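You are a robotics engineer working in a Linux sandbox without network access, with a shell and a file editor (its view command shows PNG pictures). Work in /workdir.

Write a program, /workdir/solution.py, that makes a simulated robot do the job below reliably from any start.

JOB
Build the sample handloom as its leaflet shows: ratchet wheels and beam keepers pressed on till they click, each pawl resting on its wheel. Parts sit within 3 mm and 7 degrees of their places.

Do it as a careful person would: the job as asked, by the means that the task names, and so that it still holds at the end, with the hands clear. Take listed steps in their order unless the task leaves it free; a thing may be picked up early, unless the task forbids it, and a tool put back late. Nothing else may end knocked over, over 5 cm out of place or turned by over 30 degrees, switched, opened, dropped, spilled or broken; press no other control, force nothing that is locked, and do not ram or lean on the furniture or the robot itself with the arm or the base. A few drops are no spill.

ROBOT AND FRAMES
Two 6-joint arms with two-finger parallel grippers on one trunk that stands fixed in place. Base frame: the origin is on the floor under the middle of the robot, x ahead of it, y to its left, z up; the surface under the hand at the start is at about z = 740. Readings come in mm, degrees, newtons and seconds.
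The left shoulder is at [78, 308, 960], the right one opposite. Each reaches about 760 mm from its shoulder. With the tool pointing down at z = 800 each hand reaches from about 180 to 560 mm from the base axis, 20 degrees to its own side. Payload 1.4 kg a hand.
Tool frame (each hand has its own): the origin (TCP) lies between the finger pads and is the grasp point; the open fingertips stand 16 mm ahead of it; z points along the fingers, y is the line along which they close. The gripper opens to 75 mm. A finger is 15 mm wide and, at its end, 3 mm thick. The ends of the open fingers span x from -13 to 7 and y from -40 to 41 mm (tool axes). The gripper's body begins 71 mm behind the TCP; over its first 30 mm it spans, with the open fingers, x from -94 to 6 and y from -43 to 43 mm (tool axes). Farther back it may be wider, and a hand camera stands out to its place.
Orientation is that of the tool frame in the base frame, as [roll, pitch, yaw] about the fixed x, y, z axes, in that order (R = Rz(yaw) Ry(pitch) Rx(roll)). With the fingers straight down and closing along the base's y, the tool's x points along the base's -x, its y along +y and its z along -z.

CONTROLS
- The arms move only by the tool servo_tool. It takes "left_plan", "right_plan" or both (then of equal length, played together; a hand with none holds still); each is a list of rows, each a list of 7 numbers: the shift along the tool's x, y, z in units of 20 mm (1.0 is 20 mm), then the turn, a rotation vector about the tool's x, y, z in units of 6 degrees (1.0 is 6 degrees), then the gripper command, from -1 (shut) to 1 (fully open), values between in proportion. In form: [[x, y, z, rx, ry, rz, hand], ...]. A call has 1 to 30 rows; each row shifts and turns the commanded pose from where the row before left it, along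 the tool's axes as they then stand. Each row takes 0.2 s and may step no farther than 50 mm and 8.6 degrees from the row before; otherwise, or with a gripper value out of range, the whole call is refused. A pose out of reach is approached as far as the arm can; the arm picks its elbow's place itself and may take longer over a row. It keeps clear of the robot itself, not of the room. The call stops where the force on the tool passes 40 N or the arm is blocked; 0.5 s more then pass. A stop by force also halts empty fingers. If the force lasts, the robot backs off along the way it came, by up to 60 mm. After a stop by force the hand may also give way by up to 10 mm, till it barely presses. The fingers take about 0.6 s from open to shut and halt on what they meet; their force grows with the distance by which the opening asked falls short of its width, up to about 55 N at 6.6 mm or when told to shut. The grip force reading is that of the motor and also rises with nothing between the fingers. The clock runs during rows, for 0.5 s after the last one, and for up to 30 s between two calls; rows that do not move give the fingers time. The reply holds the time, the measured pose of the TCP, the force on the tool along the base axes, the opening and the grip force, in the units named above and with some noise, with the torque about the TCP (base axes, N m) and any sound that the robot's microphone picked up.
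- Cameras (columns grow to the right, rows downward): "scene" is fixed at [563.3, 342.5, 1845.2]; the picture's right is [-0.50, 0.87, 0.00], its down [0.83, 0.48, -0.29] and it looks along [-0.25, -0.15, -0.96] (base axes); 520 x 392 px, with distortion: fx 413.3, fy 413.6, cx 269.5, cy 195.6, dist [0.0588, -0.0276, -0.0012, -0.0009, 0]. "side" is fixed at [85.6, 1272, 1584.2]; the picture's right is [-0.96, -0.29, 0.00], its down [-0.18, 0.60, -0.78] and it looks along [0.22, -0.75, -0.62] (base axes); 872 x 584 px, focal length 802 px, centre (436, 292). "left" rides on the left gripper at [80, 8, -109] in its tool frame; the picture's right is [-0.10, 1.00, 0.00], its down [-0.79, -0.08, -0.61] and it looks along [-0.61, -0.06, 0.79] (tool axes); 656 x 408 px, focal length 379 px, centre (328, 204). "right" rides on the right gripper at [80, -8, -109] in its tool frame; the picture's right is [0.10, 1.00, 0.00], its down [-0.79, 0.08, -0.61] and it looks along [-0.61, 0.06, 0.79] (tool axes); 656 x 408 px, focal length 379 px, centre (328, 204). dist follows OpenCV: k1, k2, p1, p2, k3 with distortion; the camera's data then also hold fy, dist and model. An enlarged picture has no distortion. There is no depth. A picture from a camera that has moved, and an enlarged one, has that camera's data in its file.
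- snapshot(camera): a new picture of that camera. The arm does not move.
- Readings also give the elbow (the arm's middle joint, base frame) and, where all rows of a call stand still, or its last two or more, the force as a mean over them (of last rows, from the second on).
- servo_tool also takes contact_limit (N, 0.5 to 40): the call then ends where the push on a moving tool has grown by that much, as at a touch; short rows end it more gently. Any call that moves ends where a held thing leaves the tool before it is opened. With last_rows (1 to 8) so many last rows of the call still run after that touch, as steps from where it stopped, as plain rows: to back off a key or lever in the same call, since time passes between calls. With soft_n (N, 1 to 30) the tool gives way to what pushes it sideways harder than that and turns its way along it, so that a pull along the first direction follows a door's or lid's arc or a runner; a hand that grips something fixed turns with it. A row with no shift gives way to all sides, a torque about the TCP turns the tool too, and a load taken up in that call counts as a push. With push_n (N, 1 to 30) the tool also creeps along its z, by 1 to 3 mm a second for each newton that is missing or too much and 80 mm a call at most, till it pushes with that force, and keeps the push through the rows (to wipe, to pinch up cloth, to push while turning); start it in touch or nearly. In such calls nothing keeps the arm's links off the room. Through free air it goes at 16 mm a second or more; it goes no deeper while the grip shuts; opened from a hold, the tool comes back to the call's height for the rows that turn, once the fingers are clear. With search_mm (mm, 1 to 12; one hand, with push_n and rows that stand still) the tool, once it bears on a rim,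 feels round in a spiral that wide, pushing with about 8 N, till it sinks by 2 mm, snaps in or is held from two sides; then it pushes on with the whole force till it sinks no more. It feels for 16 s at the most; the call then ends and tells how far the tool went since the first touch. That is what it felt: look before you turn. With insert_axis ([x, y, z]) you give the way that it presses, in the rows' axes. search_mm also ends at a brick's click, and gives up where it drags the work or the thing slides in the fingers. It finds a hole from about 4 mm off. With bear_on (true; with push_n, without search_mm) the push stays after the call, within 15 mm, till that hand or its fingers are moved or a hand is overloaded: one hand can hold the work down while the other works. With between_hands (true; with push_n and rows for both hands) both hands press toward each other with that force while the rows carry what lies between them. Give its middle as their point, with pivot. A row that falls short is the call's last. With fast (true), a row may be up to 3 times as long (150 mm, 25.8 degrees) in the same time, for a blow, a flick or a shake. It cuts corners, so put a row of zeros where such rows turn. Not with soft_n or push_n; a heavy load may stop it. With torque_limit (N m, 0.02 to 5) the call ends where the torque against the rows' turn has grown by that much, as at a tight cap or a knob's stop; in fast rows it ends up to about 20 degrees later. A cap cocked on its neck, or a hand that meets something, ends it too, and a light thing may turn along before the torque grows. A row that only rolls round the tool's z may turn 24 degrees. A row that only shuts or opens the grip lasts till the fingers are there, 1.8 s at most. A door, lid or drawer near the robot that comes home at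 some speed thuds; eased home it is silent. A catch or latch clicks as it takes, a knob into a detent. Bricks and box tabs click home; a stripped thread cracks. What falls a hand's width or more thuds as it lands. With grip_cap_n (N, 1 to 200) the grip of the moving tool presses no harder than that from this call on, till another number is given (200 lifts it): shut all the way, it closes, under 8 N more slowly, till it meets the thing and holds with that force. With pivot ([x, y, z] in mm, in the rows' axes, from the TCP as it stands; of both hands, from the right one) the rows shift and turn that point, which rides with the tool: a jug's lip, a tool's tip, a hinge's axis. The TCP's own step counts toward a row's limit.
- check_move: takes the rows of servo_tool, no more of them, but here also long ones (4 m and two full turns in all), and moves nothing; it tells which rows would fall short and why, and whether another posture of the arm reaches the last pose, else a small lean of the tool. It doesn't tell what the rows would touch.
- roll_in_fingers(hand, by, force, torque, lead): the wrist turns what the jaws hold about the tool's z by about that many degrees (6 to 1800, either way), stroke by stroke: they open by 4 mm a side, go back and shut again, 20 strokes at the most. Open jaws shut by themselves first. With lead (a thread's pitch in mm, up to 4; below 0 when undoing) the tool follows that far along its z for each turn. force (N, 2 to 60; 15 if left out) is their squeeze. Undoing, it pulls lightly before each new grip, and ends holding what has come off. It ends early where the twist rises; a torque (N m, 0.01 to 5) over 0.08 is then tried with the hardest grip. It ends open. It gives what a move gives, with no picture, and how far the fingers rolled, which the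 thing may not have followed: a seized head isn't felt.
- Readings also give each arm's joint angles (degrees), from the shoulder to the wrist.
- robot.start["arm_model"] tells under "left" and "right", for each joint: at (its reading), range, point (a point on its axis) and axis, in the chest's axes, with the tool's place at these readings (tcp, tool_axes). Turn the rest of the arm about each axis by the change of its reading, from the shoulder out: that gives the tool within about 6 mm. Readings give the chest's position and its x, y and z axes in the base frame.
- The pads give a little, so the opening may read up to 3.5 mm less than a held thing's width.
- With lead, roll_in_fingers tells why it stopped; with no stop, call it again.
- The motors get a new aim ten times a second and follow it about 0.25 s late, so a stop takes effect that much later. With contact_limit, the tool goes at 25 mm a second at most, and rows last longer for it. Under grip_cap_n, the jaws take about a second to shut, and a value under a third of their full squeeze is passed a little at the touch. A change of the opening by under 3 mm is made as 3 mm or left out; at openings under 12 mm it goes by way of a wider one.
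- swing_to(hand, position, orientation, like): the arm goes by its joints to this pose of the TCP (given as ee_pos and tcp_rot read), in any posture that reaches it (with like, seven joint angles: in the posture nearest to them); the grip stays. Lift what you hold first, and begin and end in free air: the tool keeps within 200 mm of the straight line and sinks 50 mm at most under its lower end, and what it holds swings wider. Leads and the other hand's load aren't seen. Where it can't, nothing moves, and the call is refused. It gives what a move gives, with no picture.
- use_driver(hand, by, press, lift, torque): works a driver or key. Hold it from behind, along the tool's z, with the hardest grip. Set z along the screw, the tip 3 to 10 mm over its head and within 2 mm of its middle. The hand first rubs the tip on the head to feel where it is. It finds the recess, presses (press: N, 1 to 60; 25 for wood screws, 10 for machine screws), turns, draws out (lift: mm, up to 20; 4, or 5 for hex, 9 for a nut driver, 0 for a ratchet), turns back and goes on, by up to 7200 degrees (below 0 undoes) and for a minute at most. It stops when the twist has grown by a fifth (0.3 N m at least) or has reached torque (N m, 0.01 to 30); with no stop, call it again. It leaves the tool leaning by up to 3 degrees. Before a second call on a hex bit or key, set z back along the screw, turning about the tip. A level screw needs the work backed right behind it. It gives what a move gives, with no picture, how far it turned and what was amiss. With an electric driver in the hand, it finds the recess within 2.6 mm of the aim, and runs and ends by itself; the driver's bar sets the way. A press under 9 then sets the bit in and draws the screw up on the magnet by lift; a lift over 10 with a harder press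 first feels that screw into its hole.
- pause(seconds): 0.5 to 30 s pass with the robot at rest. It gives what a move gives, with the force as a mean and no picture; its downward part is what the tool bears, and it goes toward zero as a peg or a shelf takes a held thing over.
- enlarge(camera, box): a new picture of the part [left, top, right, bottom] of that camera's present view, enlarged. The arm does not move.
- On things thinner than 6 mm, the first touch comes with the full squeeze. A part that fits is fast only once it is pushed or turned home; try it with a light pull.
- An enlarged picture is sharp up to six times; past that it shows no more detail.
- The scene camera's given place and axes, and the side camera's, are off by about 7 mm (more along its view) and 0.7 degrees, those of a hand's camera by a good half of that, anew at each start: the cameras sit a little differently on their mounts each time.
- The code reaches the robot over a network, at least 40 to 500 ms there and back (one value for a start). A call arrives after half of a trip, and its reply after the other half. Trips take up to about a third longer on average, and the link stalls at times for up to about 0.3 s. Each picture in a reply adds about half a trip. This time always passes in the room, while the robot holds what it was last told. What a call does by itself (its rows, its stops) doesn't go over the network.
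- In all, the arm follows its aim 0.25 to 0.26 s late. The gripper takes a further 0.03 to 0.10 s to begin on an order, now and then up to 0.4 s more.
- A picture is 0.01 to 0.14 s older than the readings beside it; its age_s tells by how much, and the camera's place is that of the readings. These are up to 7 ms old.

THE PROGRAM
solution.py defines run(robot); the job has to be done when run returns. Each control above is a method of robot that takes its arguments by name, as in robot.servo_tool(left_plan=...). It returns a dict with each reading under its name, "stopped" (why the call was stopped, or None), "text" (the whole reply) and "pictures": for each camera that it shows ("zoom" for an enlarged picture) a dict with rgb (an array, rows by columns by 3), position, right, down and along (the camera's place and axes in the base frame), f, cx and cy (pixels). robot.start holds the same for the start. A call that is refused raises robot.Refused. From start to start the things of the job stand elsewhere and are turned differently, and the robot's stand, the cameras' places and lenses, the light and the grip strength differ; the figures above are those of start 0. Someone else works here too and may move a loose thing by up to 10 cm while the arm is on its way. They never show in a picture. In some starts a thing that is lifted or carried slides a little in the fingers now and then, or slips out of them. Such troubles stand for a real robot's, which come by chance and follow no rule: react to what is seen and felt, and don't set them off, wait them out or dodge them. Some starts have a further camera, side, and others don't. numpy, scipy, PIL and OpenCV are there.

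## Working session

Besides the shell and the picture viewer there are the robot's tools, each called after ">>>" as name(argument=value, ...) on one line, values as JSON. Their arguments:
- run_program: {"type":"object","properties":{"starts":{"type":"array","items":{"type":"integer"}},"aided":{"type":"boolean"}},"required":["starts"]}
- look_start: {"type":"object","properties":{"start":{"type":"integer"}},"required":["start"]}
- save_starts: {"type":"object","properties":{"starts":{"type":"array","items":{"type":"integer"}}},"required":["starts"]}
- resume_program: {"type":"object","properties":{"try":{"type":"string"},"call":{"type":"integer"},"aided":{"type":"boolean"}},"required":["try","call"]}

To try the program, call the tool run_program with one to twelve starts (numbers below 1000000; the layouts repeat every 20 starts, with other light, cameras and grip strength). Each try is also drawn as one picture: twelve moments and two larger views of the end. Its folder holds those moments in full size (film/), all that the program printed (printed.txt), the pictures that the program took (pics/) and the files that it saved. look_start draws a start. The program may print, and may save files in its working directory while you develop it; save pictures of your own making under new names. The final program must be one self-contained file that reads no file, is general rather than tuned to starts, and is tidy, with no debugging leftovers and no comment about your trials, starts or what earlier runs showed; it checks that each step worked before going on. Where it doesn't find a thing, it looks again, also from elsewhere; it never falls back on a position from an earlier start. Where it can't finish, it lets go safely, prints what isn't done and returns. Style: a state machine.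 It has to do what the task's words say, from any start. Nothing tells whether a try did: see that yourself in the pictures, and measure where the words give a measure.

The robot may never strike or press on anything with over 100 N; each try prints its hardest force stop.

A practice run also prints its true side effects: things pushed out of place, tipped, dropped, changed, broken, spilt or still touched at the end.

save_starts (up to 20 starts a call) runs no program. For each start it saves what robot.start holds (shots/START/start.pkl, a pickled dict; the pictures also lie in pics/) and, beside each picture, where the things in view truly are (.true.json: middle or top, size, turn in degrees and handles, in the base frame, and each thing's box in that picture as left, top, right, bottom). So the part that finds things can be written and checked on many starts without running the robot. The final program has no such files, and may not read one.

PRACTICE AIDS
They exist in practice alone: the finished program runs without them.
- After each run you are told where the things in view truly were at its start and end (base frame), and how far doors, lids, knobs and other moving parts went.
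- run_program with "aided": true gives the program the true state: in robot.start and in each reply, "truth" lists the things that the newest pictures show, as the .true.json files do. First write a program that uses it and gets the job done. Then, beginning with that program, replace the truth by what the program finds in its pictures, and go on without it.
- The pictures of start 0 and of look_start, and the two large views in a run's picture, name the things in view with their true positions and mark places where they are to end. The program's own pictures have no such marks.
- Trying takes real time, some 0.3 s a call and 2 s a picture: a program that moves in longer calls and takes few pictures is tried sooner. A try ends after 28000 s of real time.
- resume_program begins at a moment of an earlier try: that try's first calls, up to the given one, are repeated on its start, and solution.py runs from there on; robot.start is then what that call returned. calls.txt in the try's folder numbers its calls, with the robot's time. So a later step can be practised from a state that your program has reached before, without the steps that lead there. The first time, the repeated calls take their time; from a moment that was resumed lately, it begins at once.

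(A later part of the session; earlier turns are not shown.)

```bash
cd /workdir && cat src/0_head.py src/a_geom.py src/b_models.py
```

```text
import contextlib
import functools
import itertools
import math

import cv2
import numpy as np
from scipy.optimize import least_squares
from scipy.spatial import ConvexHull
from scipy.spatial.transform import Rotation

# ---------------------------------------------------------------- geometry

X, Y, Z = np.eye(3)


def unit(v):
    v = np.asarray(v, float)
    return v / np.linalg.norm(v, axis=-1, keepdims=True)


def rot(vector):
    """Rotation matrix of a rotation vector in radians."""
    return cv2.Rodrigues(np.asarray(vector, float))[0]


def turn(axis, degrees):
    return rot(np.asarray(axis, float) * math.radians(degrees))


def turns(axis, degrees):
    """Rotation matrices about one axis, for many angles."""
    K, a = np.cross(np.eye(3), axis), np.radians(degrees)[..., None, None]
    return np.eye(3) + np.sin(a) * K + (1 - np.cos(a)) * (K @ K)


def rotvec(R):
    return Rotation.from_matrix(R[..., :3, :3]).as_rotvec()


def angle(R):
    return math.degrees(math.acos(min(1.0, max(-1.0, (R[0, 0] + R[1, 1] + R[2, 2] - 1) / 2))))


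def pose(p=(0, 0, 0), R=None):
    T = np.eye(4)
    T[:3, 3] = p
    if R is not None:
        T[:3, :3] = R
    return T


def flat(x, y, z, yaw=0.0):
    return pose((x, y, z), turn(Z, yaw))


def spun(axis, degrees):
    return pose(R=turn(axis, degrees))


def inv(T):
    return pose(-T[:3, :3].T @ T[:3, 3], T[:3, :3].T)


def apply(T, points):
    """Points as carried by a pose, or by each of a stack of poses."""
    moved = np.asarray(points, float) @ np.swapaxes(T[..., :3, :3], -1, -2)
    return moved + (T[:3, 3] if T.ndim == 2 else T[:, None, :3, 3])


def shifted(T, by):
    moved = T.copy()
    moved[..., :3, 3] += by
    return moved


def twist(step, pivot):
    """The motion that turns by step[3:] about pivot and shifts by step[:3]."""
    R = rot(step[3:])
    return pose(pivot - R @ pivot + step[:3], R)


def untwist(T, pivot):
    return np.r_[apply(T, pivot) - pivot, rotvec(T)]


def between(A, B, share):
    return pose(A[:3, 3] + share * (B[:3, 3] - A[:3, 3]),
                rot(share * rotvec(B[:3, :3] @ A[:3, :3].T)) @ A[:3, :3])


def apart(A, B):
    """Distance in mm and angle in degrees between two poses."""
    return float(np.linalg.norm(A[:3, 3] - B[:3, 3])), angle(A[:3, :3].T @ B[:3, :3])


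def line(A, B, step, degrees=3.0):
    """Poses on the straight way from A to B, without A."""
    distance, turned = apart(A, B)
    count = max(1, math.ceil(distance / step), math.ceil(turned / degrees))
    return np.array([between(A, B, (k + 1) / count) for k in range(count)])


def heading(T):
    return math.degrees(math.atan2(T[1, 0], T[0, 0]))


class Solid:
    """A convex piece: its planes (inside where n.p <= d), corners and edges, and whether these show.

    Of a soft one only the outline shows."""

    def __init__(self, corners, colour, seen=True, soft=False):
        hull = ConvexHull(corners)
        _, first = np.unique(hull.equations.round(4) + 0.0, axis=0, return_index=True)
        self.normals, self.offsets = hull.equations[first, :3], -hull.equations[first, 3]
        self.corners, self.colour, self.round = hull.points[hull.vertices], colour, None
        self.seen, self.soft = seen and not soft, soft
        on = np.abs(self.corners @ self.normals.T - self.offsets) < 1e-2
        ends = [(i, j) for i in range(len(on)) for j in range(i) if (on[i] & on[j]).sum() > 1]
        self.lines, self.faces = [self.corners[[i, j]] for i, j in ends], np.array([on[i] & on[j] for i, j in ends])

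    def contour(self, eye):
        """The edges between the faces that an eye sees and those that it doesn't."""
        facing = self.normals @ eye > self.offsets
        return itertools.compress(self.lines, (self.faces & facing).sum(1) == 1)


def box(xs, ys, zs, colour, seen=True):
    return Solid([(x, y, z) for x in xs for y in ys for z in zs], colour, seen)


def ring(centre, axis, radius, count):
    """Points on a circle, and their tangents."""
    u, v = np.roll(axis, 1), np.roll(axis, 2)
    a = np.arange(count)[:, None] * 2 * math.pi / count
    return centre + radius * (np.cos(a) * u + np.sin(a) * v), np.cos(a) * v - np.sin(a) * u


def rod(centre, axis, span, radius, colour):
    ends = [np.asarray(centre, float) + axis * s for s in span]
    solid = Solid(np.vstack([ring(e, axis, radius, 12)[0] for e in ends]), colour, seen=False)
    solid.round = (ends, axis, radius)
    return solid


def along(a, b, spacing):
    """Points on a line, and their tangents."""
    count = max(1, int(round(np.linalg.norm(b - a) / spacing)))
    return a + (b - a) * (np.arange(count)[:, None] + 0.5) / count, np.tile(unit(b - a), (count, 1))


class Shape:
    """A union of convex solids, with points along the edges that a camera can see.

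    holes and lines add edges, fringe is the doubtful zone round it in a picture, and berth the room
    that anything else must leave it."""

    def __init__(self, solids, holes=(), lines=(), spacing=2.0, fringe=-0.3, berth=0.0):
        self.solids, self.spacing, self.fringe, self.berth = solids, spacing, fringe, berth
        self.normals = np.vstack([s.normals for s in solids])
        self.offsets = np.concatenate([s.offsets for s in solids])
        self.starts = np.cumsum([0] + [len(s.offsets) for s in solids[:-1]])
        self.corners = np.vstack([s.corners for s in solids])
        self.low, self.high = self.corners.min(0), self.corners.max(0)
        self.middle, self.reach = (self.low + self.high) / 2, np.linalg.norm(self.high - self.low) / 2
        rims = [(e, s.round[1], s.round[2]) for s in solids if s.round for e in s.round[0]]
        marks = [along(a, b, spacing) for s in solids if s.seen for a, b in s.lines]
        marks += [ring(c, axis, r, max(16, int(6.3 * r / spacing))) for c, axis, r in rims]
        points, tangents = (np.vstack([m[k] for m in marks] + [np.zeros((0, 3))]) for k in (0, 1))
        keep = self.creased(points, tangents)
        marks = [(points[keep], tangents[keep])] + [ring(np.array(c, float), axis, r, 24) for c, axis, r in holes]
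        marks += [along(np.array(a), np.array(b), spacing) for a, b in lines]
        self.points, self.tangents = (np.vstack([m[k] for m in marks]) for k in (0, 1))

    def probes(self):
        """Points on its corners and edges, to feel for collisions with."""
        spread = []
        for solid in self.solids:
            spacing = max(np.linalg.norm(np.ptp(solid.corners, axis=0)) / 9, 4.5)
            spread += [solid.corners] + [along(a, b, spacing)[0] for a, b in solid.lines
                                         if np.linalg.norm(b - a) > 1.4 * spacing]
        points = np.vstack(spread)
        points = points[np.unique(points // 1.5, axis=0, return_index=True)[1]]
        return points[self.depth(points) > -0.2]

    def depth(self, points):
        """About how far each point lies outside the shape; below zero inside."""
        return np.maximum.reduceat(points @ self.normals.T - self.offsets, self.starts, axis=1).min(1)

    def creased(self, points, tangents):
        """Tells the true edges from seams between solids that lie flush."""
        u = unit(np.cross(tangents, [0.31, 0.53, 0.79]))
        v = np.cross(tangents, u)
        inside = sum(self.depth(points + 0.3 * (math.cos(a) * u + math.sin(a) * v)) < 0
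                     for a in np.arange(16) * math.pi / 8 + 0.01)
        return (np.abs(inside - 8) > 1) & (inside < 15)

    def outline(self, eye):
        """Edge points and tangents as seen from eye, with the outlines of soft and of round solids."""
        marks = [(self.points, self.tangents)]
        marks += [along(a, b, self.spacing) for s in self.solids if s.soft for a, b in s.contour(eye)]
        for (a, b), axis, radius in (s.round for s in self.solids if s.round):
            out = eye - a - axis * ((eye - a) @ axis)
            far = np.linalg.norm(out)
            if far > 1.5 * radius:
                for side in (-1, 1):
                    off = radius / far * (out * radius / far
                                          + side * np.cross(axis, out) * math.sqrt(1 - (radius / far) ** 2))
                    marks.append(along(a + off, b + off, self.spacing))
        return np.vstack([m[0] for m in marks]), np.vstack([m[1] for m in marks])

    def hit(self, eye, rays, grow=0.0):
        """Where along each ray the shape is first met (inf if never), and on which solid."""
        slope = (rays @ self.normals.T).astype(np.float32)
        slope[np.abs(slope) < 1e-7] = 1e-7
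        at = (self.offsets + grow - self.normals @ eye).astype(np.float32) / slope
        enter = np.maximum.reduceat(np.where(slope < 0, at, -np.inf), self.starts, axis=1)
        leave = np.minimum.reduceat(np.where(slope > 0, at, np.inf), self.starts, axis=1)
        enter = np.where((enter < leave) & (leave > 0), enter, np.inf)
        return enter.min(1), enter.argmin(1)


# ---------------------------------------------------------------- the kit

TABLE = 740.0
ANY, WOOD, TAN, SIDE, BROWN, GREY, RED, YELLOW, WHITE, BLUE, CRIMSON, METAL = range(12)


def tint(green, blue, slant, long, narrow):
    """A colour as an ellipse in the plane of log(G/R) and log(B/R)."""
    way = unit([slant, 1.0])
    return [green, blue, way[0] / long, way[1] / long, way[1] / narrow, -way[0] / narrow]


PALETTE = np.array([
    [0] * 6, tint(-0.38, -0.88, 0.42, 0.42, 0.10), tint(-0.29, -0.70, 0.42, 0.38, 0.10),
    tint(-0.54, -1.25, 0.28, 0.70, 0.15), tint(-0.29, -0.52, 0.45, 0.55, 0.14),
    tint(-0.04, -0.08, 0.45, 0.30, 0.12), tint(-0.92, -1.35, 0.55, 0.50, 0.18),
    tint(-0.28, -2.10, 0.03, 0.90, 0.20), tint(-0.09, -0.22, 0.50, 0.28, 0.10),
    tint(0.35, 0.85, 0.55, 0.45, 0.14), tint(-1.30, -1.45, 0.70, 0.55, 0.22), [0] * 6])
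SHADES = {WHITE: 1, GREY: -1, BROWN: -1}

ORIGIN = (0, 0, 0)


def mirrored(make):
    return [make(s) for s in (-1, 1)]


def base_shape():
    """The origin is the middle of the top; x runs along the grooves."""
    deep = (-14, 0)
    solids = [box((-160, 160), (-105, 105), (-22, -14), WOOD), box((-160, 160), (-53.5, 53.5), deep, WOOD)]
    for s in (-1, 1):
        solids += [box((-160, 160), (s * 91.5, s * 105), deep, WOOD), box((-160, 160), (s * 74.5, s * 78.5), deep, WOOD)]
        solids += mirrored(lambda t: box((t * 145.5, t * 160), (s * 78.5, s * 91.5), deep, WOOD))
        solids += mirrored(lambda t: box((t * 12.5, t * 160), (s * 53.5, s * 74.5), deep, WOOD))
    return Shape(solids)


def comb(xs, half, lows, highs, colour):
    return [box(xs[i:i + 2], (-half, half), zs, colour) for i, zs in enumerate(zip(lows, highs))]


def side_shape(pinned):
    xs = [-145, -133.6, -122.4, -91.6, -78.4, -60, -46.5, -23.5, 60, 78.4, 91.6, 122.4, 133.6, 145]
    tops = [80, 62, 80, 48.6, 80, 105, 97, 105, 80, 48.6, 80, 62, 80]
    pins = mirrored(lambda s: rod((s * 42, 0, 83.7), Y, (-25.5, -6), 3.8, METAL)) if pinned else []
    return Shape(comb(xs, 6, [0] * 13, tops, SIDE) + pins)


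def beam_shape(yarn):
    """x runs from the steel stub to the knob."""
    core = [((-110, -94.8), 4, METAL), ((-94.8, 92.6), 6, WOOD), ((-77.5, 77.5), 15, WOOD), ((92.6, 107.6), 16.9, WOOD)]
    return Shape([rod(ORIGIN, X, *piece) for piece in core + yarn])


def wheel_shape():
    """Its flanks mirror whatever is near, so only the toothed rims of its faces are looked for."""
    rim = [turn(Z, 22.5 * k + a) @ (r, 0, 0) for k in range(16) for a, r in ((-8, 20), (-2.5, 22), (2.5, 22), (8, 20))]
    body = Solid([turn(Z, 22.5 * k) @ (21, 0, z) for k in range(16) for z in (-6.9, 6.9)], METAL, seen=False)
    face = Solid([turn(Z, 45 * k) @ (16, 0, z) for k in range(8) for z in (-7, 7)], GREY, seen=False)
    lines = [(a + z * Z, b + z * Z) for a, b in zip(rim, rim[1:] + rim[:1]) for z in (-7, 7)]
    return Shape([body, face], mirrored(lambda s: ((0, 0, 7 * s), Z, 4.6)), lines, spacing=1.5)


def pawl_shape():
    """The origin is the middle of the hole; x runs to the tip."""
    shank = Solid([(x, s * y, z) for x, y in ((4, 7.5), (52, 4.8), (54.7, 0)) for s in (-1, 1) for z in (-5, 5)], RED)
    return Shape([rod(ORIGIN, Z, (-5, 5), 9, RED), shank], holes=mirrored(lambda s: ((0, 0, 5 * s), Z, 4.3)), spacing=1.5)


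def tray_solids(ys):
    rim = (5.5, 15.5)
    return ([box((-160, 160), ys, (0, 5.5), TAN), box((-160, 160), (ys[0], ys[0] + 5), rim, TAN),
             box((-160, 160), (ys[1] - 5, ys[1]), rim, TAN)]
            + mirrored(lambda s: box((s * 155, s * 160), (ys[0] + 5, ys[1] - 5), rim, TAN)))


def frame_tray_shape():
    solids = tray_solids((-250.5, 35.5))
    for s in (-1, 1):
        solids += [box((s * 37, s * 53), ys, (5.5, 23), TAN)
                   for ys in ((-197, -191.5), (-180.5, -149.5), (-138.5, -107.5), (-96.5, -50.5), (-37.5, -6.5), (6.5, 20))]
        solids += [box((s * 105.5, s * 139), (-229, -191), (5.5, 27), TAN)]
    return Shape(solids, spacing=3)


def fittings_tray_shape():
    solids = tray_solids((-128, 148)) + [box((-125, 125), (-111.3, -85), (5.5, 26.5), TAN)]
    for ys in ((28, 41.5), (54.5, 105.5), (118.5, 131)):
        solids += mirrored(lambda s: box((s * 81, s * 89), ys, (5.5, 37.5), TAN))
    return Shape(solids, spacing=3)


SHAPES = {
    'table': Shape([box((-200, 1200), (-900, 1200), (-30, 0), ANY, seen=False)]),
    'leaflet': Shape([Solid([(x, y, z) for x, z in ((0, 0), (150, 258), (190, 0)) for y in (-210, 210)], WHITE)],
                     spacing=6, berth=12),
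    'base': base_shape(),
    'frame tray': frame_tray_shape(),
    'fittings tray': fittings_tray_shape(),
    'plain side': side_shape(False),
    'pinned side': side_shape(True),
    'rail': Shape(comb([-103, -92, -78, 78, 92, 103], 5, [0, 18, 0, 18, 0], [44] * 5, WOOD)),
    'post': Shape([box((-12, 12), (-10, 10), (0, 40), WOOD), box((-12, 12), (-10, 2), (40, 110), WOOD)]
                  + mirrored(lambda s: box((s * 5.6, s * 12), (2, 10), (40, 110), WOOD))),
    'heddle': Shape([box((-61.5, 61.5), (-5, 5), zs, BROWN) for zs in ((0, 12.5), (77.3, 90))]
                    + mirrored(lambda s: box((s * 52, s * 61.5), (-5, 5), (12.5, 77.3), BROWN))
                    + [box((-55, 55), (-1, 1), (5, 85), METAL, seen=False)]),
    'cloth beam': beam_shape([((-60, 60), 17, WHITE)]),
    'warp beam': beam_shape([((24 * k - 60, 24 * k - 36), 20, (BLUE, CRIMSON)[k % 2]) for k in range(5)]),
    'shuttle': Shape([box((-100, 100), (-10.8, 10.8), (-5, 5), WOOD),
                      Solid([(s * x, t * y, u * z) for x, y, z in ((53.5, 10.8, 6.5), (50.5, 13.5, 6.5), (50.5, 10.8, 9.5))
                             for s in (-1, 1) for t in (-1, 1) for u in (-1, 1)], YELLOW, soft=True)]),
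    'wheel': wheel_shape(),
    'pawl': pawl_shape(),
    'keeper': Shape([box((-15, 15), (-7.5, 7.5), (0, 12), BROWN), box((-6, 6), (-6, 6), (-17, 0), BROWN)], spacing=1.0),
}

# The heights at which parts can rest on the things that hold them.
FLOORS = {'base': 0.0, 'frame tray': 5.5, 'fittings tray': 5.5}

# The gap between the keepers' rack and the rim of their tray, which is a hair narrower than a keeper's stem.
GAP = Shape([box((-130, 130), (-121, -113), (4, 18), ANY)])

# Where the parts are packed, in the frame of their tray.
PACKING = {
    'frame tray': [('plain side', flat(0, 0, 9)), ('pinned side', flat(0, -44, 9)), ('rail', flat(0, -102, 9)),
                   ('rail', flat(0, -144, 9)), ('heddle', flat(0, -186, 9)),
                   ('post', flat(-122, -210, 9, 90)), ('post', flat(122, -210, 9, 90))],
    'fittings tray': [('cloth beam', flat(0, 112, 32)), ('warp beam', flat(0, 48, 32)), ('shuttle', flat(0, 0, 15.5))]
    + [('wheel', flat(x, -50, 13)) for x in (-115, -45)] + [('pawl', flat(x, -50, 11)) for x in (8, 86)]
    + [('keeper', flat(x, -98, 27)) for x in (-105, -35, 35, 105)],
}
```

```bash
cd /workdir && cat src/c_vision.py
```

```text
# ---------------------------------------------------------------- seeing

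class Thing:
    """A shape with a pose in the base frame; holder is the tray or base that it rests on."""

    def __init__(self, name, shape, T, holder=None):
        self.name, self.shape, self.T, self.holder = name, shape, T, holder


class View:
    """A picture with the pose T of its camera (x right, y down, z ahead). screens holds what hides things in it alone."""

    def __init__(self, picture, T):
        self.T, self.f, self.screens = T, picture['f'], []
        self.centre = np.array([picture['cx'], picture['cy']]) - 0.5
        self.rgb = cv2.GaussianBlur(picture['rgb'].astype(np.float32), (0, 0), 0.7)
        self.size = np.array(self.rgb.shape[1::-1])

    @property
    def eye(self):
        return self.T[:3, 3]

    def project(self, points):
        local = (np.asarray(points, float) - self.eye) @ self.T[:3, :3]
        return self.centre + self.f * local[..., :2] / np.maximum(local[..., 2:], 1.0), local[..., 2]

    def rays(self, pixels):
        flat_part = (np.asarray(pixels, float) - self.centre) / self.f
        return np.concatenate([flat_part, np.ones_like(flat_part[..., :1])], -1) @ self.T[:3, :3].T

    def on_level(self, pixels, z):
        rays = self.rays(pixels)
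        return self.eye + rays * (z - self.eye[2]) / rays[..., 2:]

    def shows(self, pixels, border=3):
        return ((pixels > border) & (pixels < self.size - 1 - border)).all(-1)

    def sample(self, pixels):
        return cv2.remap(self.rgb, pixels.astype(np.float32), None, cv2.INTER_LINEAR,
                         borderMode=cv2.BORDER_REPLICATE)


def cast(eye, rays, things, grow=lambda thing: 0.0):
    """For each ray: where it first meets one of the things, and the colour there."""
    nearest, colours = np.full(len(rays), np.inf), np.zeros(len(rays), int)
    ways = unit(rays)
    for thing in things:
        R = thing.T[:3, :3]
        local_eye = (eye - thing.T[:3, 3]) @ R
        to_middle = R @ (thing.shape.middle - local_eye)
        near = np.flatnonzero(to_middle @ to_middle - (ways @ to_middle) ** 2 < (thing.shape.reach + 3) ** 2)
        if len(near):
            at, solid = thing.shape.hit(local_eye, rays[near] @ R, grow(thing))
            closer = (at < nearest[near]) & (at > 0)
            nearest[near[closer]] = at[closer]
            colours[near[closer]] = np.array([s.colour for s in thing.shape.solids])[solid[closer]]
    return nearest, colours


def chroma(rgb):
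    """Hue and saturation as two numbers that shadows hardly change."""
    logs = np.log(rgb + 6.0)
    return logs[..., 1:] - logs[..., :1]


def likeness(rgb, colour):
    """From 0 to 1: how well rgb fits a colour of the palette."""
    model = PALETTE[colour]
    off = chroma(rgb) - model[..., :2]
    first = (off * model[..., 2:4]).sum(-1)
    second = (off * model[..., 4:6]).sum(-1)
    return np.exp(-0.5 * (first ** 2 + second ** 2))


def vote(rgb, colour):
    """The likeness of each pixel of a picture to a colour; a pale or a dark one must stand out as such, too."""
    light = np.log((rgb.mean(2) + 5) / (np.median(rgb.mean(2)) + 5))
    return likeness(rgb, colour) * (np.clip(4 * SHADES[colour] * light - 0.6, 0, 1) if colour in SHADES else 1)


class Freedom:
    """An uncertain motion of some things and views; each column of basis is one sigma of it."""

    def __init__(self, members, pivot, shift, tilt, axes=np.eye(3)):
        self.members, self.pivot = list(members), np.array(pivot, float)
        sigmas = np.r_[np.broadcast_to(shift, 3), np.radians(np.broadcast_to(tilt, 3))]
        self.basis, self.moved = (np.kron(np.eye(2), axes) * sigmas)[:, sigmas > 0], np.zeros(6)

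    def since(self, T):
        """Counts the motion from a pose of the first member."""
        self.moved = untwist(self.members[0].T @ inv(T), self.pivot)
        return self

    @property
    def amounts(self):
        return np.linalg.pinv(self.basis) @ self.moved

    def move(self, amounts):
        motion, self.moved = twist(self.basis @ amounts, self.pivot), self.moved + self.basis @ amounts
        for member in self.members:
            member.T = motion @ member.T

    def speeds(self, points):
        """How each point moves with each column: points by 3 by columns."""
        arms = (points - self.pivot)[:, None, :]
        return (self.basis[:3].T + np.cross(self.basis[3:].T, arms)).transpose(0, 2, 1)


class Marks:
    """Points on the edges of one thing that a view shows, and the edges found across them."""

    PEAKS = 6

    def __init__(self, view, thing, scene, most):
        self.view, self.thing, self.scene = view, thing, scene + view.screens
        points, tangents = thing.shape.outline(apply(inv(thing.T), view.eye))
        points, tangents = apply(thing.T, points), tangents @ thing.T[:3, :3].T
        pixels, depth = view.project(points)
        ahead = view.project(points + 0.1 * tangents)[0] - pixels
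        pace = np.linalg.norm(ahead, axis=1) * 10 * thing.shape.spacing
        keep = np.flatnonzero((depth > 40) & view.shows(pixels) & (pace > 0.25 * thing.shape.spacing * view.f / depth))
        keep = keep[(keep * 0.618034) % 1 < pace[keep] / 4]
        keep = keep[(keep * 0.414214) % 1 < 3 * most / max(len(keep), 1)]
        first = cast(view.eye, points[keep] - view.eye, self.scene, lambda t: -0.1 if t is thing else t.shape.fringe)[0]
        keep = keep[first > 1 - 1.0 / depth[keep]]
        keep = keep[(keep * 0.732051) % 1 < most / max(len(keep), 1)]
        self.points, self.pixels, self.depth = points[keep], pixels[keep], depth[keep]
        self.tangent = unit(ahead[keep]) if len(keep) else ahead[keep]
        self.normal = self.tangent[:, ::-1] * [-1, 1]
        self.noise = np.hypot(0.6, 0.2 * view.f / self.depth)

    def pull(self):
        """Pixels across the edge for each mm that a point moves."""
        back = -(self.normal * (self.pixels - self.view.centre)).sum(1, keepdims=True)
        return np.hstack([self.normal * self.view.f, back]) / self.depth[:, None] @ self.view.T[:3, :3].T

    def slopes(self, freedoms):
        pull, columns = self.pull(), []
        for freedom in freedoms:
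            sign = (self.thing in freedom.members) - (self.view in freedom.members)
            columns.append(sign * np.einsum('ni,nik->nk', pull, freedom.speeds(self.points)))
        return np.hstack(columns)

    def search(self, reach):
        """Finds the likeliest edges up to so many pixels to either side of each point."""
        view, reach = self.view, reach.astype(int)[:, None] + 4
        steps = np.arange(-reach.max(), reach.max() + 1)
        line = self.pixels[:, None] + steps[:, None] * self.normal[:, None]
        rgb = sum(view.sample(line + k * self.tangent[:, None]) for k in (-3, -1, 1, 3)) / 4
        change = np.linalg.norm(rgb[:, 2:] - rgb[:, :-2], axis=2)
        strength = (change / (rgb[:, 1:-1].mean(2) + 30))[:, 2:-2]
        left, middle, right = change[:, 1:-3], change[:, 2:-2], change[:, 3:-1]
        weight = strength ** 2 / (strength ** 2 + 0.07 ** 2) * (0.7 + 0.3 * np.minimum(strength / 0.4, 1))
        weight *= (middle > left) & (middle >= right) & view.shows(line[:, 3:-3]) & (np.abs(steps[3:-3]) < reach - 2)
        self.sides = [cast(view.eye, view.rays(self.pixels + k * self.normal), self.scene)[1] for k in (-2.5, 2.5)]
        for colours, beside in zip(self.sides, (rgb[:, :-6], rgb[:, 6:])):
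            weight *= 0.12 + 0.88 * likeness(beside, colours[:, None])
        offset = steps[3:-3] + 0.5 * (left - right) / np.minimum(left - 2 * middle + right, -1e-3)
        best = np.argsort(-weight * (1.3 - np.abs(steps[3:-3]) / reach), axis=1)[:, :self.PEAKS]
        self.offsets, self.weights = (np.take_along_axis(a, best, 1) for a in (offset, weight))


class Fit:
    """Moves the freedoms till the things' edges lie on the edges in the views.

    scene holds everything that may hide an edge; support tells afterwards, for each thing, the share
    of its edge points that found an edge, and count how many of them were in view."""

    ALIKE = 5.0

    def __init__(self, views, things, scene, freedoms, starts=48, most=260):
        self.freedoms = freedoms
        self.cuts = np.cumsum([0] + [f.basis.shape[1] for f in freedoms])
        self.amounts, self.spread = np.concatenate([f.amounts for f in freedoms]), np.eye(self.cuts[-1])
        self.support, self.count, self.score = dict.fromkeys(things, 0.0), dict.fromkeys(things, 0), 0.0
        for scale, tries in ((1.0, starts), (0.25, starts // 4), (0.0, 0)):
            self.marks = [m for m in (Marks(v, t, scene, most) for v in views for t in things) if len(m.points)]
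            if self.marks:
                self.settle(scale, tries + 1)

    def settle(self, scale, tries):
        slopes = [m.slopes(self.freedoms) for m in self.marks]
        for marks, J in zip(self.marks, slopes):
            doubt = np.linalg.norm(J, axis=1)
            marks.search(np.clip(3 * scale * np.maximum(doubt, np.percentile(doubt, 85)) + 4 * marks.noise.mean(), 5, 110))
        J = np.vstack(slopes)
        offsets, weights, noise = (np.concatenate([getattr(m, a) for m in self.marks]).astype(np.float32)
                                   for a in ('offsets', 'weights', 'noise'))
        doubt = scale * np.linalg.norm(J, axis=1)

        def match(steps, width):
            miss = offsets - (steps @ J.T).astype(np.float32)[:, :, None]
            near = weights * np.exp(-0.5 * np.minimum((miss / width[:, None].astype(np.float32)) ** 2, 50))
            total = near.sum(2)
            merit = np.log1p(near.max(2) / 0.15).sum(1) / self.ALIKE - 0.5 * ((self.amounts + steps) ** 2).sum(1)
            return (near * miss).sum(2) / (total + 1e-9), total / (total + 0.15), merit

        steps = np.random.default_rng(0).normal(size=(8 * tries, J.shape[1])) * scale
        steps = steps[np.argsort(-match(steps, noise + 0.3 * doubt)[2])[:tries]]
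        steps[0] = 0
        for stage, share in enumerate((0.35, 0.25, 0.18, 0.12, 0.08, 0.05, 0.03, 0.015, 0, 0, 0)):
            width = 1.3 * noise + share * doubt
            miss, trust, merit = match(steps, width)
            if stage in (4, 7):
                best = np.argsort(-merit)[:max(1, len(steps) // 2)]
                steps, miss, trust = steps[best], miss[best], trust[best]
            weighted = (trust / (self.ALIKE * (0.7 * width) ** 2))[:, None, :] * J.T
            firm = weighted @ J + np.eye(J.shape[1])
            steps = steps + np.linalg.solve(firm, weighted @ miss[:, :, None] - (self.amounts + steps)[:, :, None])[..., 0]
        miss, trust, merit = match(steps, 1.3 * noise)
        best = merit.argmax()
        self.amounts, self.spread, self.score = self.amounts + steps[best], np.linalg.inv(firm[best]), merit[best]
        for freedom, amounts in zip(self.freedoms, np.split(steps[best], self.cuts[1:-1])):
            freedom.move(amounts)
        cuts = np.cumsum([len(m.points) for m in self.marks])[:-1]
        for marks, misses, trusts in zip(self.marks, np.split(miss[best], cuts), np.split(trust[best], cuts)):
            marks.miss, marks.trust = misses, trusts
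        for thing in self.support:
            found = np.concatenate([m.trust > 0.55 for m in self.marks if m.thing is thing] + [[]])
            self.support[thing], self.count[thing] = found.sum() / max(len(found), 1), len(found)

    def share(self, things):
        """The support of some things together."""
        return sum(self.support[t] * self.count[t] for t in things) / max(sum(self.count[t] for t in things), 1)

    def shares(self, thing, least):
        """The support of a thing in each view that shows at least so many of its edge points."""
        return {m.view: (m.trust > 0.55).mean() for m in self.marks if m.thing is thing and len(m.trust) >= least}


def stencil(group, T, eye, level, cell, half):
    """The colours of a group of shapes at the pose T, as the eye sees them against a level, round T."""
    labels = np.zeros((2 * half + 1, 2 * half + 1), np.uint8)
    solids = [(apply(T @ local, s.corners), s.colour) for shape, local in group for s in shape.solids]
    for corners, colour in sorted(solids, key=lambda s: s[0][:, 2].max()):
        cells = ((eye + (corners - eye) * (level - eye[2]) / (corners[:, 2:] - eye[2]) - T[:3, 3])[:, :2] / cell + half)
        cv2.fillConvexPoly(labels, cv2.convexHull((cells * 8).astype(np.int32)), int(colour), shift=3)
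    return labels


def hunt(view, group, screens, centre, span, cell, yaws, count):
    """Scores and poses of the likeliest places, by its colours, of a group of shapes that stands level.

    It is sought up to span from centre in x and y, wherever the screens don't hide the view."""
    corners = np.vstack([apply(local, shape.corners) for shape, local in group])
    half = int(1.25 * np.linalg.norm(corners, axis=1).max() / cell) + 4
    level = centre[2] + corners[:, 2].mean()
    steps = [cell * np.arange(-n, n + 1) for n in (np.array(span) / cell).astype(int) + half]
    points = np.stack(np.broadcast_arrays(centre[0] + steps[0], centre[1] + steps[1][:, None], level), -1)
    pixels, depth = view.project(points)
    seen = view.shows(pixels) & (depth > 40)
    seen[seen] = cast(view.eye, points[seen] - view.eye, screens, lambda t: max(t.shape.fringe, 0))[0] > 1
    rgb = view.sample(pixels)
    colours = {s.colour for shape, _ in group for s in shape.solids} - {ANY, METAL}
    votes = {c: ((vote(rgb, c) - 0.4) * seen).astype(np.float32) for c in colours}
    found = []
    for yaw in yaws:
        labels = stencil(group, flat(*centre, yaw), view.eye, level, cell, half)
        rim = cv2.dilate(labels, np.ones((3, 3), np.uint8), iterations=3) * (labels == 0)
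        score, total = 0.0, 0.0
        for colour in colours:
            for sign, cells in ((1, labels == colour), (-2, rim == colour)):
                if cells.any():
                    kernel = cells.astype(np.float32) * np.float32(sign / math.sqrt(cells.sum()))
                    score, total = score + cv2.matchTemplate(votes[colour], kernel, cv2.TM_CCORR), total + np.abs(kernel).sum()
        peaks = np.argwhere(score >= cv2.dilate(score, np.ones((7, 7), np.uint8)))
        for i, j in peaks[np.argsort(-score[tuple(peaks.T)])[:count]]:
            found.append((2 * score[i, j] / total, flat(*points[i + half, j + half, :2], centre[2], yaw)))
    best = []
    for score, T in sorted(found, key=lambda f: -f[0]):
        if len(best) < count and all(apart(T, other)[0] > 6 * cell or apart(T, other)[1] > 40 for _, other in best):
            best.append((score, T))
    return best


class Clues:
    """What a view shows that the known things don't account for, as maps on a grid of cell pixels:
    one for the edges of each direction, and one for each colour."""

    WAYS, UNSEEN = 12, 0.25

    def __init__(self, view, known, shape, centre, span):
        """The shape will be sought up to span mm from centre."""
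        self.view, self.shape, self.centre = view, shape, centre
        self.pixel, depth = view.project(centre)
        self.scale = view.f / depth
        self.cell = cell = max(2, round(self.scale * shape.reach / 45))
        x, y = (cv2.Sobel(view.rgb, cv2.CV_32F, k, 1 - k, scale=0.25) for k in (1, 0))
        cosine, sine = (x * x - y * y).sum(2), 2 * (x * y).sum(2)
        sharp = np.clip((np.hypot(cosine, sine) ** 0.5 / (view.rgb.mean(2) + 30) - 0.06) / 0.1, 0, 1)
        ways = np.arctan2(sine, cosine)
        for marks in (Marks(view, thing, known, 9999) for thing in known):
            for ends in (marks.pixels[:, None] + marks.tangent[:, None] * [[-3], [3]]).round().astype(np.int32):
                cv2.line(sharp, *ends.tolist(), self.UNSEEN / 2, 5)
        near = np.ones((2 * cell + 1, 2 * cell + 1), np.uint8)
        maps = [cv2.dilate(sharp * np.clip(4 * np.cos(ways - 2 * math.pi * k / self.WAYS) - 2.6, 0, 1), near)[::cell, ::cell]
                for k in range(self.WAYS)]
        maps += [vote(view.rgb[::cell, ::cell], colour) for colour in range(len(PALETTE))]
        pixels = np.dstack(np.meshgrid(*[np.arange(0, n, cell) for n in view.size]))
        screens = [t for t in known + view.screens if t.name not in FLOORS and t.name != 'table']
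        hidden = np.isfinite(cast(view.eye, view.rays(pixels.reshape(-1, 2)), screens, lambda t: t.shape.fringe)[0])
        maps = np.where(hidden.reshape(pixels.shape[:2]), self.UNSEEN, maps).astype(np.float32)
        self.span, extent = (int(size * self.scale / cell) + 1 for size in (span, 2 * shape.reach))
        self.edge = self.span + extent + int(np.abs(self.pixel - np.clip(self.pixel, 0, view.size)).max() / cell) + 2
        self.maps = np.pad(maps, [(0, 0), (self.edge,) * 2, (self.edge,) * 2])

    def pattern(self, T):
        """The maps and the cells in which the shape shows at the pose T, each with its weight."""
        view, shape, eye = self.view, self.shape, apply(inv(T), self.view.eye)
        points, tangents = shape.outline(eye)
        rng = np.random.default_rng(0)
        some = rng.permutation(len(points))[:150]
        some = some[shape.hit(eye, points[some] - eye, -0.1)[0] > 0.997]
        rims = view.project(apply(T, points[some]))[0]
        dx, dy = (view.project(apply(T, points[some] + tangents[some]))[0] - rims).T
        ways = (np.arctan2(dx, -dy) * self.WAYS / math.pi).round().astype(int) % self.WAYS
        inner = rng.uniform(shape.low, shape.high, (60, 3))
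        at, solids = shape.hit(eye, inner - eye, -1.0)
        colours = np.array([s.colour for s in shape.solids])[solids]
        keep = np.isfinite(at) & (colours != METAL)
        cells = np.vstack([rims, view.project(apply(T, inner[keep]))[0]]) / self.cell
        weights = np.r_[np.full(len(ways), 0.65 / max(len(ways), 1)), np.full(keep.sum(), 0.35 / max(keep.sum(), 1))]
        return np.r_[ways, self.WAYS + colours[keep]], cells.round().astype(int), weights.astype(np.float32)

    def cells(self, points):
        """Where some points lie in a chart."""
        shifts = (self.view.project(points)[0] - self.pixel) / self.cell
        return tuple((shifts.round().astype(int).clip(-self.span, self.span) + self.span).T[::-1])

    def chart(self, R):
        """How well the shape shows, turned by R, with its middle in each cell round the centre."""
        ks, cells, weights = self.pattern(pose(self.centre - R @ self.shape.middle, R))
        size = 2 * self.span + 1
        return sum(weight * self.maps[k, i:i + size, j:j + size]
                   for k, (j, i), weight in zip(ks, cells + self.edge - self.span, weights))

    def ray(self, chart):
        """The ray through the best cell of a chart."""
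        shift = np.array(np.unravel_index(chart.argmax(), chart.shape)[::-1]) - self.span
        return unit(self.view.rays(self.pixel + shift * self.cell))
```

```bash
cd /workdir && cat src/d_arm.py src/e_plan.py
```

```text
# ---------------------------------------------------------------- the arms

OPEN = 75.0
TIP = np.array([0, 0, 16.0])
WRIST = np.array([-44, 0, -166.3])
DOWN = np.diag([-1.0, 1, -1])
UPPER_ARM, FOREARM, WRIST_DROP = np.array([0, 0, 264.0]), np.array([-60, 0, 245.0]), np.array([0, 0, 74.0])
STIFFNESS = np.array([80, 80, 80, 12, 10, 10]) * 1000.0
LOWEST, HIGHEST = np.array([-120, -85, 22, -87, -85, -116]), np.array([120, 115, 170, 87, 85, 116])


def finger_shape(s):
    """In the tool's axes, with the pad on the plane y = 0."""
    def cut(back, thick):
        return [(x, s * y, 15.8 - back) for x in (6.1, -5.5 - 0.84 * back) for y in (0.04 * back - 0.4, thick)]
    cuts = [cut(0, 2.3), cut(28, 7.0), cut(52, 17.1), cut(72, 25.6)]
    lines = [(cuts[0][0], cuts[0][1]), (cuts[0][1], cuts[1][1]), (cuts[1][1], cuts[2][1]), (cut(8, 0)[2], cuts[2][2])]
    solids = [Solid(a + b, GREY, seen=False) for a, b in ((cuts[0], cuts[1]), (cuts[1], cuts[3]))]
    return Shape(solids + [box((-94, 6), (0, s * 26), (-71, -54), GREY, seen=False)],
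                 lines=lines, spacing=1.5, fringe=1.0)


def robot_shape(solids, berth=8.0):
    return Shape(solids, fringe=4.0, berth=berth, spacing=6)


FINGERS = mirrored(finger_shape)
PALM = robot_shape([box((-94, 6), (-43, 43), (-86, -60), ANY)], berth=3.0)
HAND = robot_shape([rod((-44, 0, 0), Z, (-200, -86), 30, ANY), box((-100, -70), (-22, 22), (-125, -86), ANY),
                    box((-14, 75), (-12, 12), (-131, -116), ANY), box((70, 106), (-22, 22), (-140, -103), ANY)], berth=6.0)
LINKS = [robot_shape([rod(ORIGIN, Z, (0, 295), 36, ANY)]),
         robot_shape([rod((-45, 0, 0), Z, (-30, 275), 44, ANY)]),
         robot_shape([box((-35, 35), (-40, 40), (-45, 32), ANY), rod((0, 0, -74), X, (20, 100), 34, ANY)])]
TRUNK = Shape([box((-70, 160), (-440, 440), (810, 860), ANY)], spacing=8, berth=5.0)
SHOULDERS = robot_shape([rod((-15, 0, 0), Z, (860, 1500), 30, ANY)]
                        + mirrored(lambda s: rod((65, s * 300, 0), Z, (860, 1000), 55, ANY)))


def frames(q):
    """For rows of joint angles: the poses of upper arm, forearm, wrist and tool, from the arm's foot."""
    T = np.tile(np.eye(4), (4, len(q), 1, 1))
    swing = turns(Z, q[:, 0])
    R = [swing @ turns(Y, pitch) for pitch in (q[:, 1], q[:, 1:3].sum(1), q[:, 1:4].sum(1) - 180)]
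    T[:, :, :3, :3] = R + [R[2] @ turns(X, q[:, 4]) @ turns(Z, q[:, 5]) @ DOWN]
    T[0, :, :3, 3] = swing @ (20 * X)
    for k, reach in enumerate((R[0] @ UPPER_ARM, R[1] @ FOREARM, -R[2] @ WRIST_DROP - T[3, :, :3, :3] @ WRIST)):
        T[k + 1, :, :3, 3] = T[k, :, :3, 3] + reach
    return T


def angles(T, spare=0.0):
    """Joint angles for a stack of tool poses given from the arm's foot; nan where over spare mm out of reach."""
    wrist = T[:, :3, 3] + T[:, :3, :3] @ WRIST
    swing = np.degrees(np.arctan2(wrist[:, 1], wrist[:, 0]))
    R = turns(Z, -swing) @ T[:, :3, :3] @ DOWN
    pitch, roll, spin = np.arctan2(R[:, 0, 2], R[:, 2, 2]), np.arcsin(-R[:, 1, 2].clip(-1, 1)), np.arctan2(*R[:, 1, :2].T)
    out = np.hypot(wrist[:, 0], wrist[:, 1]) - 20 + WRIST_DROP[2] * np.sin(pitch)
    up = wrist[:, 2] + WRIST_DROP[2] * np.cos(pitch)
    a, b, span = UPPER_ARM[2], np.linalg.norm(FOREARM), np.hypot(out, up)
    cosine = np.clip((span ** 2 - a * a - b * b) / (2 * a * b), -1, 0.992 if spare else 1)
    bend = np.where(span < a + b + spare, np.arccos(cosine), np.nan)
    shoulder = np.arctan2(out, up) - np.arctan2(b * np.sin(bend), a + b * np.cos(bend))
    elbow = bend + math.atan2(-FOREARM[0], FOREARM[2])
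    return np.column_stack([swing, np.degrees([shoulder, elbow, pitch + math.pi - shoulder - elbow, roll, spin]).T])


def strain(q):
    """Grows as joints near their stops; inf beyond them."""
    room = np.nan_to_num(np.minimum(q - LOWEST, HIGHEST - q), nan=-1)
    return np.where(room.min(-1) > 0, (np.maximum(1 - room / 22, 0) ** 2).sum(-1) * 4, np.inf)


def hand_pieces(tools, opening):
    """The two fingers, the palm and the rest of a hand, each with its poses for a stack of tool poses."""
    half = tools[:, :3, 1] * np.reshape(opening, (-1, 1)) / 2
    return [(FINGERS[0], shifted(tools, -half)), (FINGERS[1], shifted(tools, half)), (PALM, tools), (HAND, tools)]


def camera_pose(picture):
    u, _, vt = np.linalg.svd(np.array([picture['right'], picture['down'], picture['along']]).T)
    return pose(picture['position'], u @ vt)


class Arm:
    """One arm. All poses are true ones: the readings are put right by what its camera has seen."""

    # Sigmas of the joints' offsets in degrees, and of the foot's shift in mm and its lean in degrees.
    DOUBT = np.array([1.5, 1.5, 1.5, 3, 3, 3, 10, 10, 6, 0.4, 0.4])

    def __init__(self, robot, name):
        self.robot, self.name, self.side = robot, name, 1 if name == 'left' else -1
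        self.nominal, self.parked = pose((60, self.side * 300, 960)), np.array([self.side * 95.0, -15, 105, 60, 0, 0])
        self.forget()
        self.load, self.grip, self.flush, self.width = None, None, None, 0.0
        self.asked, self.squeeze = OPEN, 200
        self.clicked = self.watching = False
        self.read(robot.start)
        self.aim = self.q
        self.mount = self.nominal_mount = inv(self.tool) @ camera_pose(robot.start['pictures'][name])

    def forget(self):
        self.errors, self.spread = np.zeros(11), np.diag(self.DOUBT ** 2)
        self.sightings, self.local = [], np.eye(4)

    def read(self, reply):
        self.reply = reply
        R = Rotation.from_euler('xyz', reply[self.name + '_tcp_rot'], degrees=True).as_matrix()
        self.q = angles((inv(self.nominal) @ pose(reply[self.name + '_ee_pos'], R))[None])[0]
        self.opening = reply[self.name + '_opening']
        self.force = np.array(reply[self.name + '_contact_force'])
        heard = str(reply.get('heard'))
        self.clicked = (self.clicked or 'snap' in heard or 'click' in heard) and 'pop' not in heard
        self.carry()

    def carry(self):
        if self.load:
            self.load.T = self.tool @ self.grip

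    def foot(self, errors):
        return self.nominal @ pose(errors[6:9], rot(np.radians([errors[9], errors[10], 0])))

    def links(self, q):
        return self.local @ self.foot(self.errors) @ frames(np.atleast_2d(q) + self.errors[:6])

    def joints(self, T, spare=0.0):
        """The readings at which the tool stands at a pose, or at each of a stack of poses."""
        q = angles((inv(self.local @ self.foot(self.errors)) @ T).reshape(-1, 4, 4), spare) - self.errors[:6]
        return q.reshape(T.shape[:-2] + (6,))

    @property
    def tool(self):
        return self.links(self.q)[3, 0]

    @property
    def aimed(self):
        return self.links(self.aim)[3, 0]

    def pieces(self, q, opening):
        """The arm's shapes, each with its poses for the rows of q: the hand's first, the upper arm last."""
        links = self.links(q)
        return hand_pieces(links[3], opening) + list(zip(LINKS, links))[::-1]

    def body(self, q=None, opening=None):
        pieces = self.pieces(self.q if q is None else q, self.opening if opening is None else opening)
        return [Thing(self.name + ' arm', shape, T[0]) for shape, T in pieces]

    def camera(self, q, errors):
        return self.foot(errors) @ frames(q[None] + errors[:6])[3, 0] @ self.mount

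    def camera_doubt(self):
        """A root of the covariance of where the camera is, as a twist about the TCP."""
        here, pivot = inv(self.camera(self.q, self.errors)), self.tool[:3, 3]
        J = np.array([untwist(self.camera(self.q, self.errors + 0.1 * e) @ here, pivot) * 10 for e in np.eye(11)]).T
        return np.linalg.cholesky(J @ self.spread @ J.T + np.diag(np.r_[[1.5] * 3, [0.005] * 3] ** 2))

    @property
    def unfamiliar(self):
        """Whether the arm stands free in a posture unlike those that its errors were found in."""
        return all(np.abs(q - self.q).max() > 22 for q, *_ in self.sightings) and apart(self.tool, self.aimed)[0] < 4

    def learn(self, seen, covariance):
        """Takes in one more true pose of the camera, and solves for the arm's errors anew."""
        noise = covariance + np.diag(np.r_[[0.8] * 3, [0.003] * 3] ** 2)
        self.sightings.append((self.q, seen, self.tool[:3, 3], np.linalg.inv(np.linalg.cholesky(noise))))

        def misses(errors):
            return np.concatenate([weight @ untwist(T @ inv(self.camera(q, errors)), pivot)
                                   for q, T, pivot, weight in self.sightings] + [errors / self.DOUBT])
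        best = least_squares(misses, self.errors, loss='soft_l1', f_scale=2.0, max_nfev=20)
        self.errors, self.spread = best.x, np.linalg.inv(best.jac.T @ best.jac)

    def play(self, qs, pressing=False):
        """Runs through rows of joint angles. An arm that presses on something may well be blocked by it."""
        poses = frames(np.vstack([self.aim, qs]))[3]
        steps = np.linalg.inv(poses[:-1]) @ poses[1:]
        rows = np.column_stack([steps[:, :3, 3] / 20, np.degrees(rotvec(steps)) / 6,
                                np.full(len(steps), 2 * self.asked / OPEN - 1)])
        for first in range(0, len(rows), 30):
            plan = {self.name + '_plan': rows[first:first + 30].tolist()}
            self.read(self.robot.servo_tool(**plan, grip_cap_n=self.squeeze))
            if self.reply['stopped']:
                self.aim = self.q
                if pressing and 'blocked' in self.reply['stopped']:
                    return
                raise Setback(f'the {self.name} arm was stopped: {self.reply["stopped"]}')
        self.aim = qs[-1]

    def towards(self, T):
        """The readings for a pose or a stack of poses, or for as near to them as the stretched arm gets."""
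        q = self.joints(T, 15.0)
        if not np.isfinite(q).all():
            raise Setback('the way is out of reach')
        return q

    def slide(self, goal, step=12.0):
        """Moves the aim straight to goal; against something that holds it, the tool stays behind and presses."""
        self.play(self.towards(line(self.aimed, goal, step)))

    def settle(self, goal, within=1.0, tries=4):
        """In free air: goes straight to goal, and trims away what the joints' friction leaves."""
        self.slide(goal)
        for _ in range(tries):
            distance, turned = apart(self.tool, goal)
            if distance < within and turned < 0.5 * within:
                break
            self.aim = self.towards(between(goal, self.tool, 0.7))
            self.slide(goal)

    def levers(self, point, q):
        """How a point that rides with the tool moves, in mm for a radian of each joint."""
        tools = self.links(np.vstack([q, q + np.eye(6)]))[3]
        return np.degrees(apply(tools[1:], apply(inv(tools[0]), [point]))[:, 0] - point)

    def compliance(self, point):
        """How far such a point gives way, in mm for each newton."""
        levers = self.levers(point, self.q)
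        return levers.T / STIFFNESS @ levers

    def strained(self, tool, pushes):
        """The aim with which the soft joints, held at the pose tool, push with some forces, each at its point."""
        q = self.towards(tool)
        return q + sum(np.degrees(self.levers(point, q) @ force / STIFFNESS) for point, force in pushes)

    def bear(self, tool, pushes):
        goal = np.clip(self.strained(tool, pushes), LOWEST, HIGHEST)
        distance, turned = apart(self.aimed, self.links(goal)[3, 0])
        rows = max(distance / 4, turned / 2, np.abs(goal - self.aim).max() / 2.5)
        self.play(np.linspace(self.aim, goal, 2 + int(rows))[1:], pressing=True)

    def jaws(self, opening, squeeze=200):
        self.asked, self.squeeze = float(np.clip(opening, 0, OPEN)), squeeze
        self.play(np.tile(self.aim, (3 if squeeze == 200 else 6, 1)))

    def relax(self):
        """Takes the aim back to where the tool is, and forgets a load that is no longer between the fingers."""
        self.bear(self.tool, [])
        self.jaws(self.asked, self.squeeze)
        if self.opening < self.width - 4:
            self.load = None

    def seize(self, goal, opening, width):
        """Brings the fingers to a pose and shuts them. Tells whether they met something of that width."""
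        self.jaws(opening)
        self.settle(goal @ pose(-18 * Z), 1.5)
        self.settle(goal)
        self.jaws(0)
        return -5 < self.opening - width < 2.5

    def take(self, part, grip):
        self.load, self.grip, self.flush, self.width, part.holder = part, grip, grip, self.opening, None

    def let_go(self, opening):
        """Opens the fingers and draws them back."""
        self.load = None
        self.jaws(opening)
        self.slide(self.aimed @ pose(-45 * Z), step=8.0)
# ---------------------------------------------------------------- planning

class Setback(Exception):
    """A step did not work out; the text says how."""


def sunk(shape, points):
    """For each set of points in a shape's frame: how far the nearest lies outside it, if that is near."""
    outside = np.maximum(shape.low - points, points - shape.high).max(-1)
    least = np.maximum(outside.min(1), Obstacles.NEAR)
    i, j = np.nonzero(outside < Obstacles.NEAR)
    if len(i):
        np.minimum.at(least, i, shape.depth(points[i, j]))
    return least


def gaps(shape, other, poses):
    """The room between two shapes, for each pose of the first in the frame of the other."""
    return np.minimum(sunk(other, apply(poses, shape.probes)), sunk(shape, apply(np.linalg.inv(poses), other.probes)))


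class Obstacles:
    """Things that stand still while something moves."""

    NEAR = 32.0

    def __init__(self, things):
        self.shapes = [t.shape for t in things]
        self.into = np.array([inv(t.T) for t in things])
        self.middles = np.array([apply(t.T, t.shape.middle) for t in things])
        self.lows, self.highs, self.reaches, self.berths = (
            np.array([getattr(s, a) for s in self.shapes]) for a in ('low', 'high', 'reach', 'berth'))

    def room(self, pieces, most=16.0):
        """For each row of the pieces' poses: the least room, less the berths, and at most most."""
        room = np.full(len(pieces[0][1]), most)
        for shape, poses in pieces:
            corners = apply(poses, list(itertools.product(*zip(shape.low, shape.high))))
            local = apply(self.into, corners.reshape(-1, 3)).reshape(len(self.shapes), -1, 8, 3)
            theirs = apply(np.linalg.inv(poses), self.middles)
            far = np.maximum(np.maximum(self.lows[:, None] - local.max(2), local.min(2) - self.highs[:, None]).max(-1),
                             (np.maximum(shape.low - theirs, theirs - shape.high).max(-1) - self.reaches).T)
            berths = self.berths + shape.berth
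            for k in np.argsort(far.min(1)):
                rows = np.flatnonzero(far[k] - berths[k] < np.where(room > -3, room, -np.inf))
                if len(rows):
                    room[rows] = np.minimum(room[rows], gaps(shape, self.shapes[k], self.into[k] @ poses[rows]) - berths[k])
        return room


class Mover:
    """An arm with its opening and its load, among obstacles. The robot itself guards its trunk by the readings."""

    GUARDED = Obstacles([Thing('trunk', TRUNK, pose())])

    def __init__(self, arm, things, opening, load=None, grip=None):
        self.arm, self.opening, self.load, self.grip = arm, opening, load, grip
        self.obstacles = Obstacles([t for t in things if t is not load])

    @classmethod
    def guard(cls, arm, qs, opening, most=16.0):
        return cls.GUARDED.room(hand_pieces(arm.nominal @ frames(np.asarray(qs))[3], opening), most + 3) - 3

    def room(self, qs, most=16.0):
        pieces = self.arm.pieces(qs, self.opening)
        loaded = [(self.load.shape, pieces[2][1] @ self.grip)] if self.load else []
        room = np.minimum(self.obstacles.room(pieces[:-2] + loaded, most), self.guard(self.arm, qs, self.opening, most))
        return np.minimum(room, self.obstacles.room([(s, T @ pose(90 * Z)) for s, T in pieces[-2:-1]], most))

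    def steps(self, a, b, step, degrees):
        """Rows from a to b by the joints, without a."""
        fine = np.linspace(a, b, 9)
        tools = frames(fine)[3]
        way = np.linalg.norm(np.diff(tools[:, :3, 3], axis=0), axis=1).max()
        turned = max(angle(A.T @ B) for A, B in zip(tools[:-1, :3, :3], tools[1:, :3, :3]))
        return np.linspace(a, b, 1 + max(1, math.ceil(8 * max(way / step, turned / degrees))))[1:]

    def route(self, start, goal, margin):
        """Corners of a way between two sets of joint angles that leaves a margin in mm, if one is found."""
        ends = self.room([start, goal])

        def free(a, b):
            qs = self.steps(a, b, 1.5 * margin + 2, 5)
            away = np.minimum(*(np.abs(qs - end).max(1) + 2 * room for end, room in zip((start, goal), ends)))
            needed = np.minimum(away / 2 - 1.5, margin)
            return all((self.room(qs[part], margin + 0.5) > needed[part]).all()
                       for part in (slice(len(qs) // 2, None, 5), slice(None)))

        if free(start, goal):
            return [start, goal]
        rng, trees = np.random.default_rng(1), ([[start]], [[goal]])
        for turn_number in range(250):
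            grown, other = trees[turn_number % 2], trees[1 - turn_number % 2]
            branch = grown[rng.integers(len(grown)) if turn_number > 12 else 0]
            q = branch[-1] + rng.uniform(0, 0.5) * (other[0][0] - branch[-1]) + rng.normal(size=6) * min(2 + turn_number / 3, 20)
            q = q + rng.uniform(0, 1) * np.array([0, -26, -6, 14, 0, 0])
            if turn_number < 4:
                q = self.arm.joints(shifted(self.arm.links(branch[-1])[3, 0], (120, 60)[turn_number // 2] * Z))
            q = np.clip(np.where(np.isfinite(q), q, branch[-1]), LOWEST, HIGHEST)
            if self.room([q])[0] > 0.7 * margin and free(branch[-1], q):
                grown.append(branch + [q])
                nearest = min(other, key=lambda b: np.abs(b[-1] - q).sum())
                if free(q, nearest[-1]):
                    corners = grown[-1] + nearest[::-1]
                    return self.straightened(corners if corners[0] is start else corners[::-1], free)
        return None

    @staticmethod
    def straightened(corners, free):
        kept, at = corners[:1], 0
        while at < len(corners) - 1:
            at = next(k for k in range(len(corners) - 1, at, -1) if k == at + 1 or free(corners[at], corners[k]))
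            kept.append(corners[at])
        return kept

    def rows(self, start, goal):
        corners = self.route(start, goal, 11.0) or self.route(start, goal, 5.0)
        if not corners:
            raise Setback('there is no free way for the arm')
        pace = (30, 6) if self.load else (42, 7.5)
        return np.vstack([self.steps(a, b, *pace) for a, b in zip(corners, corners[1:])])
```

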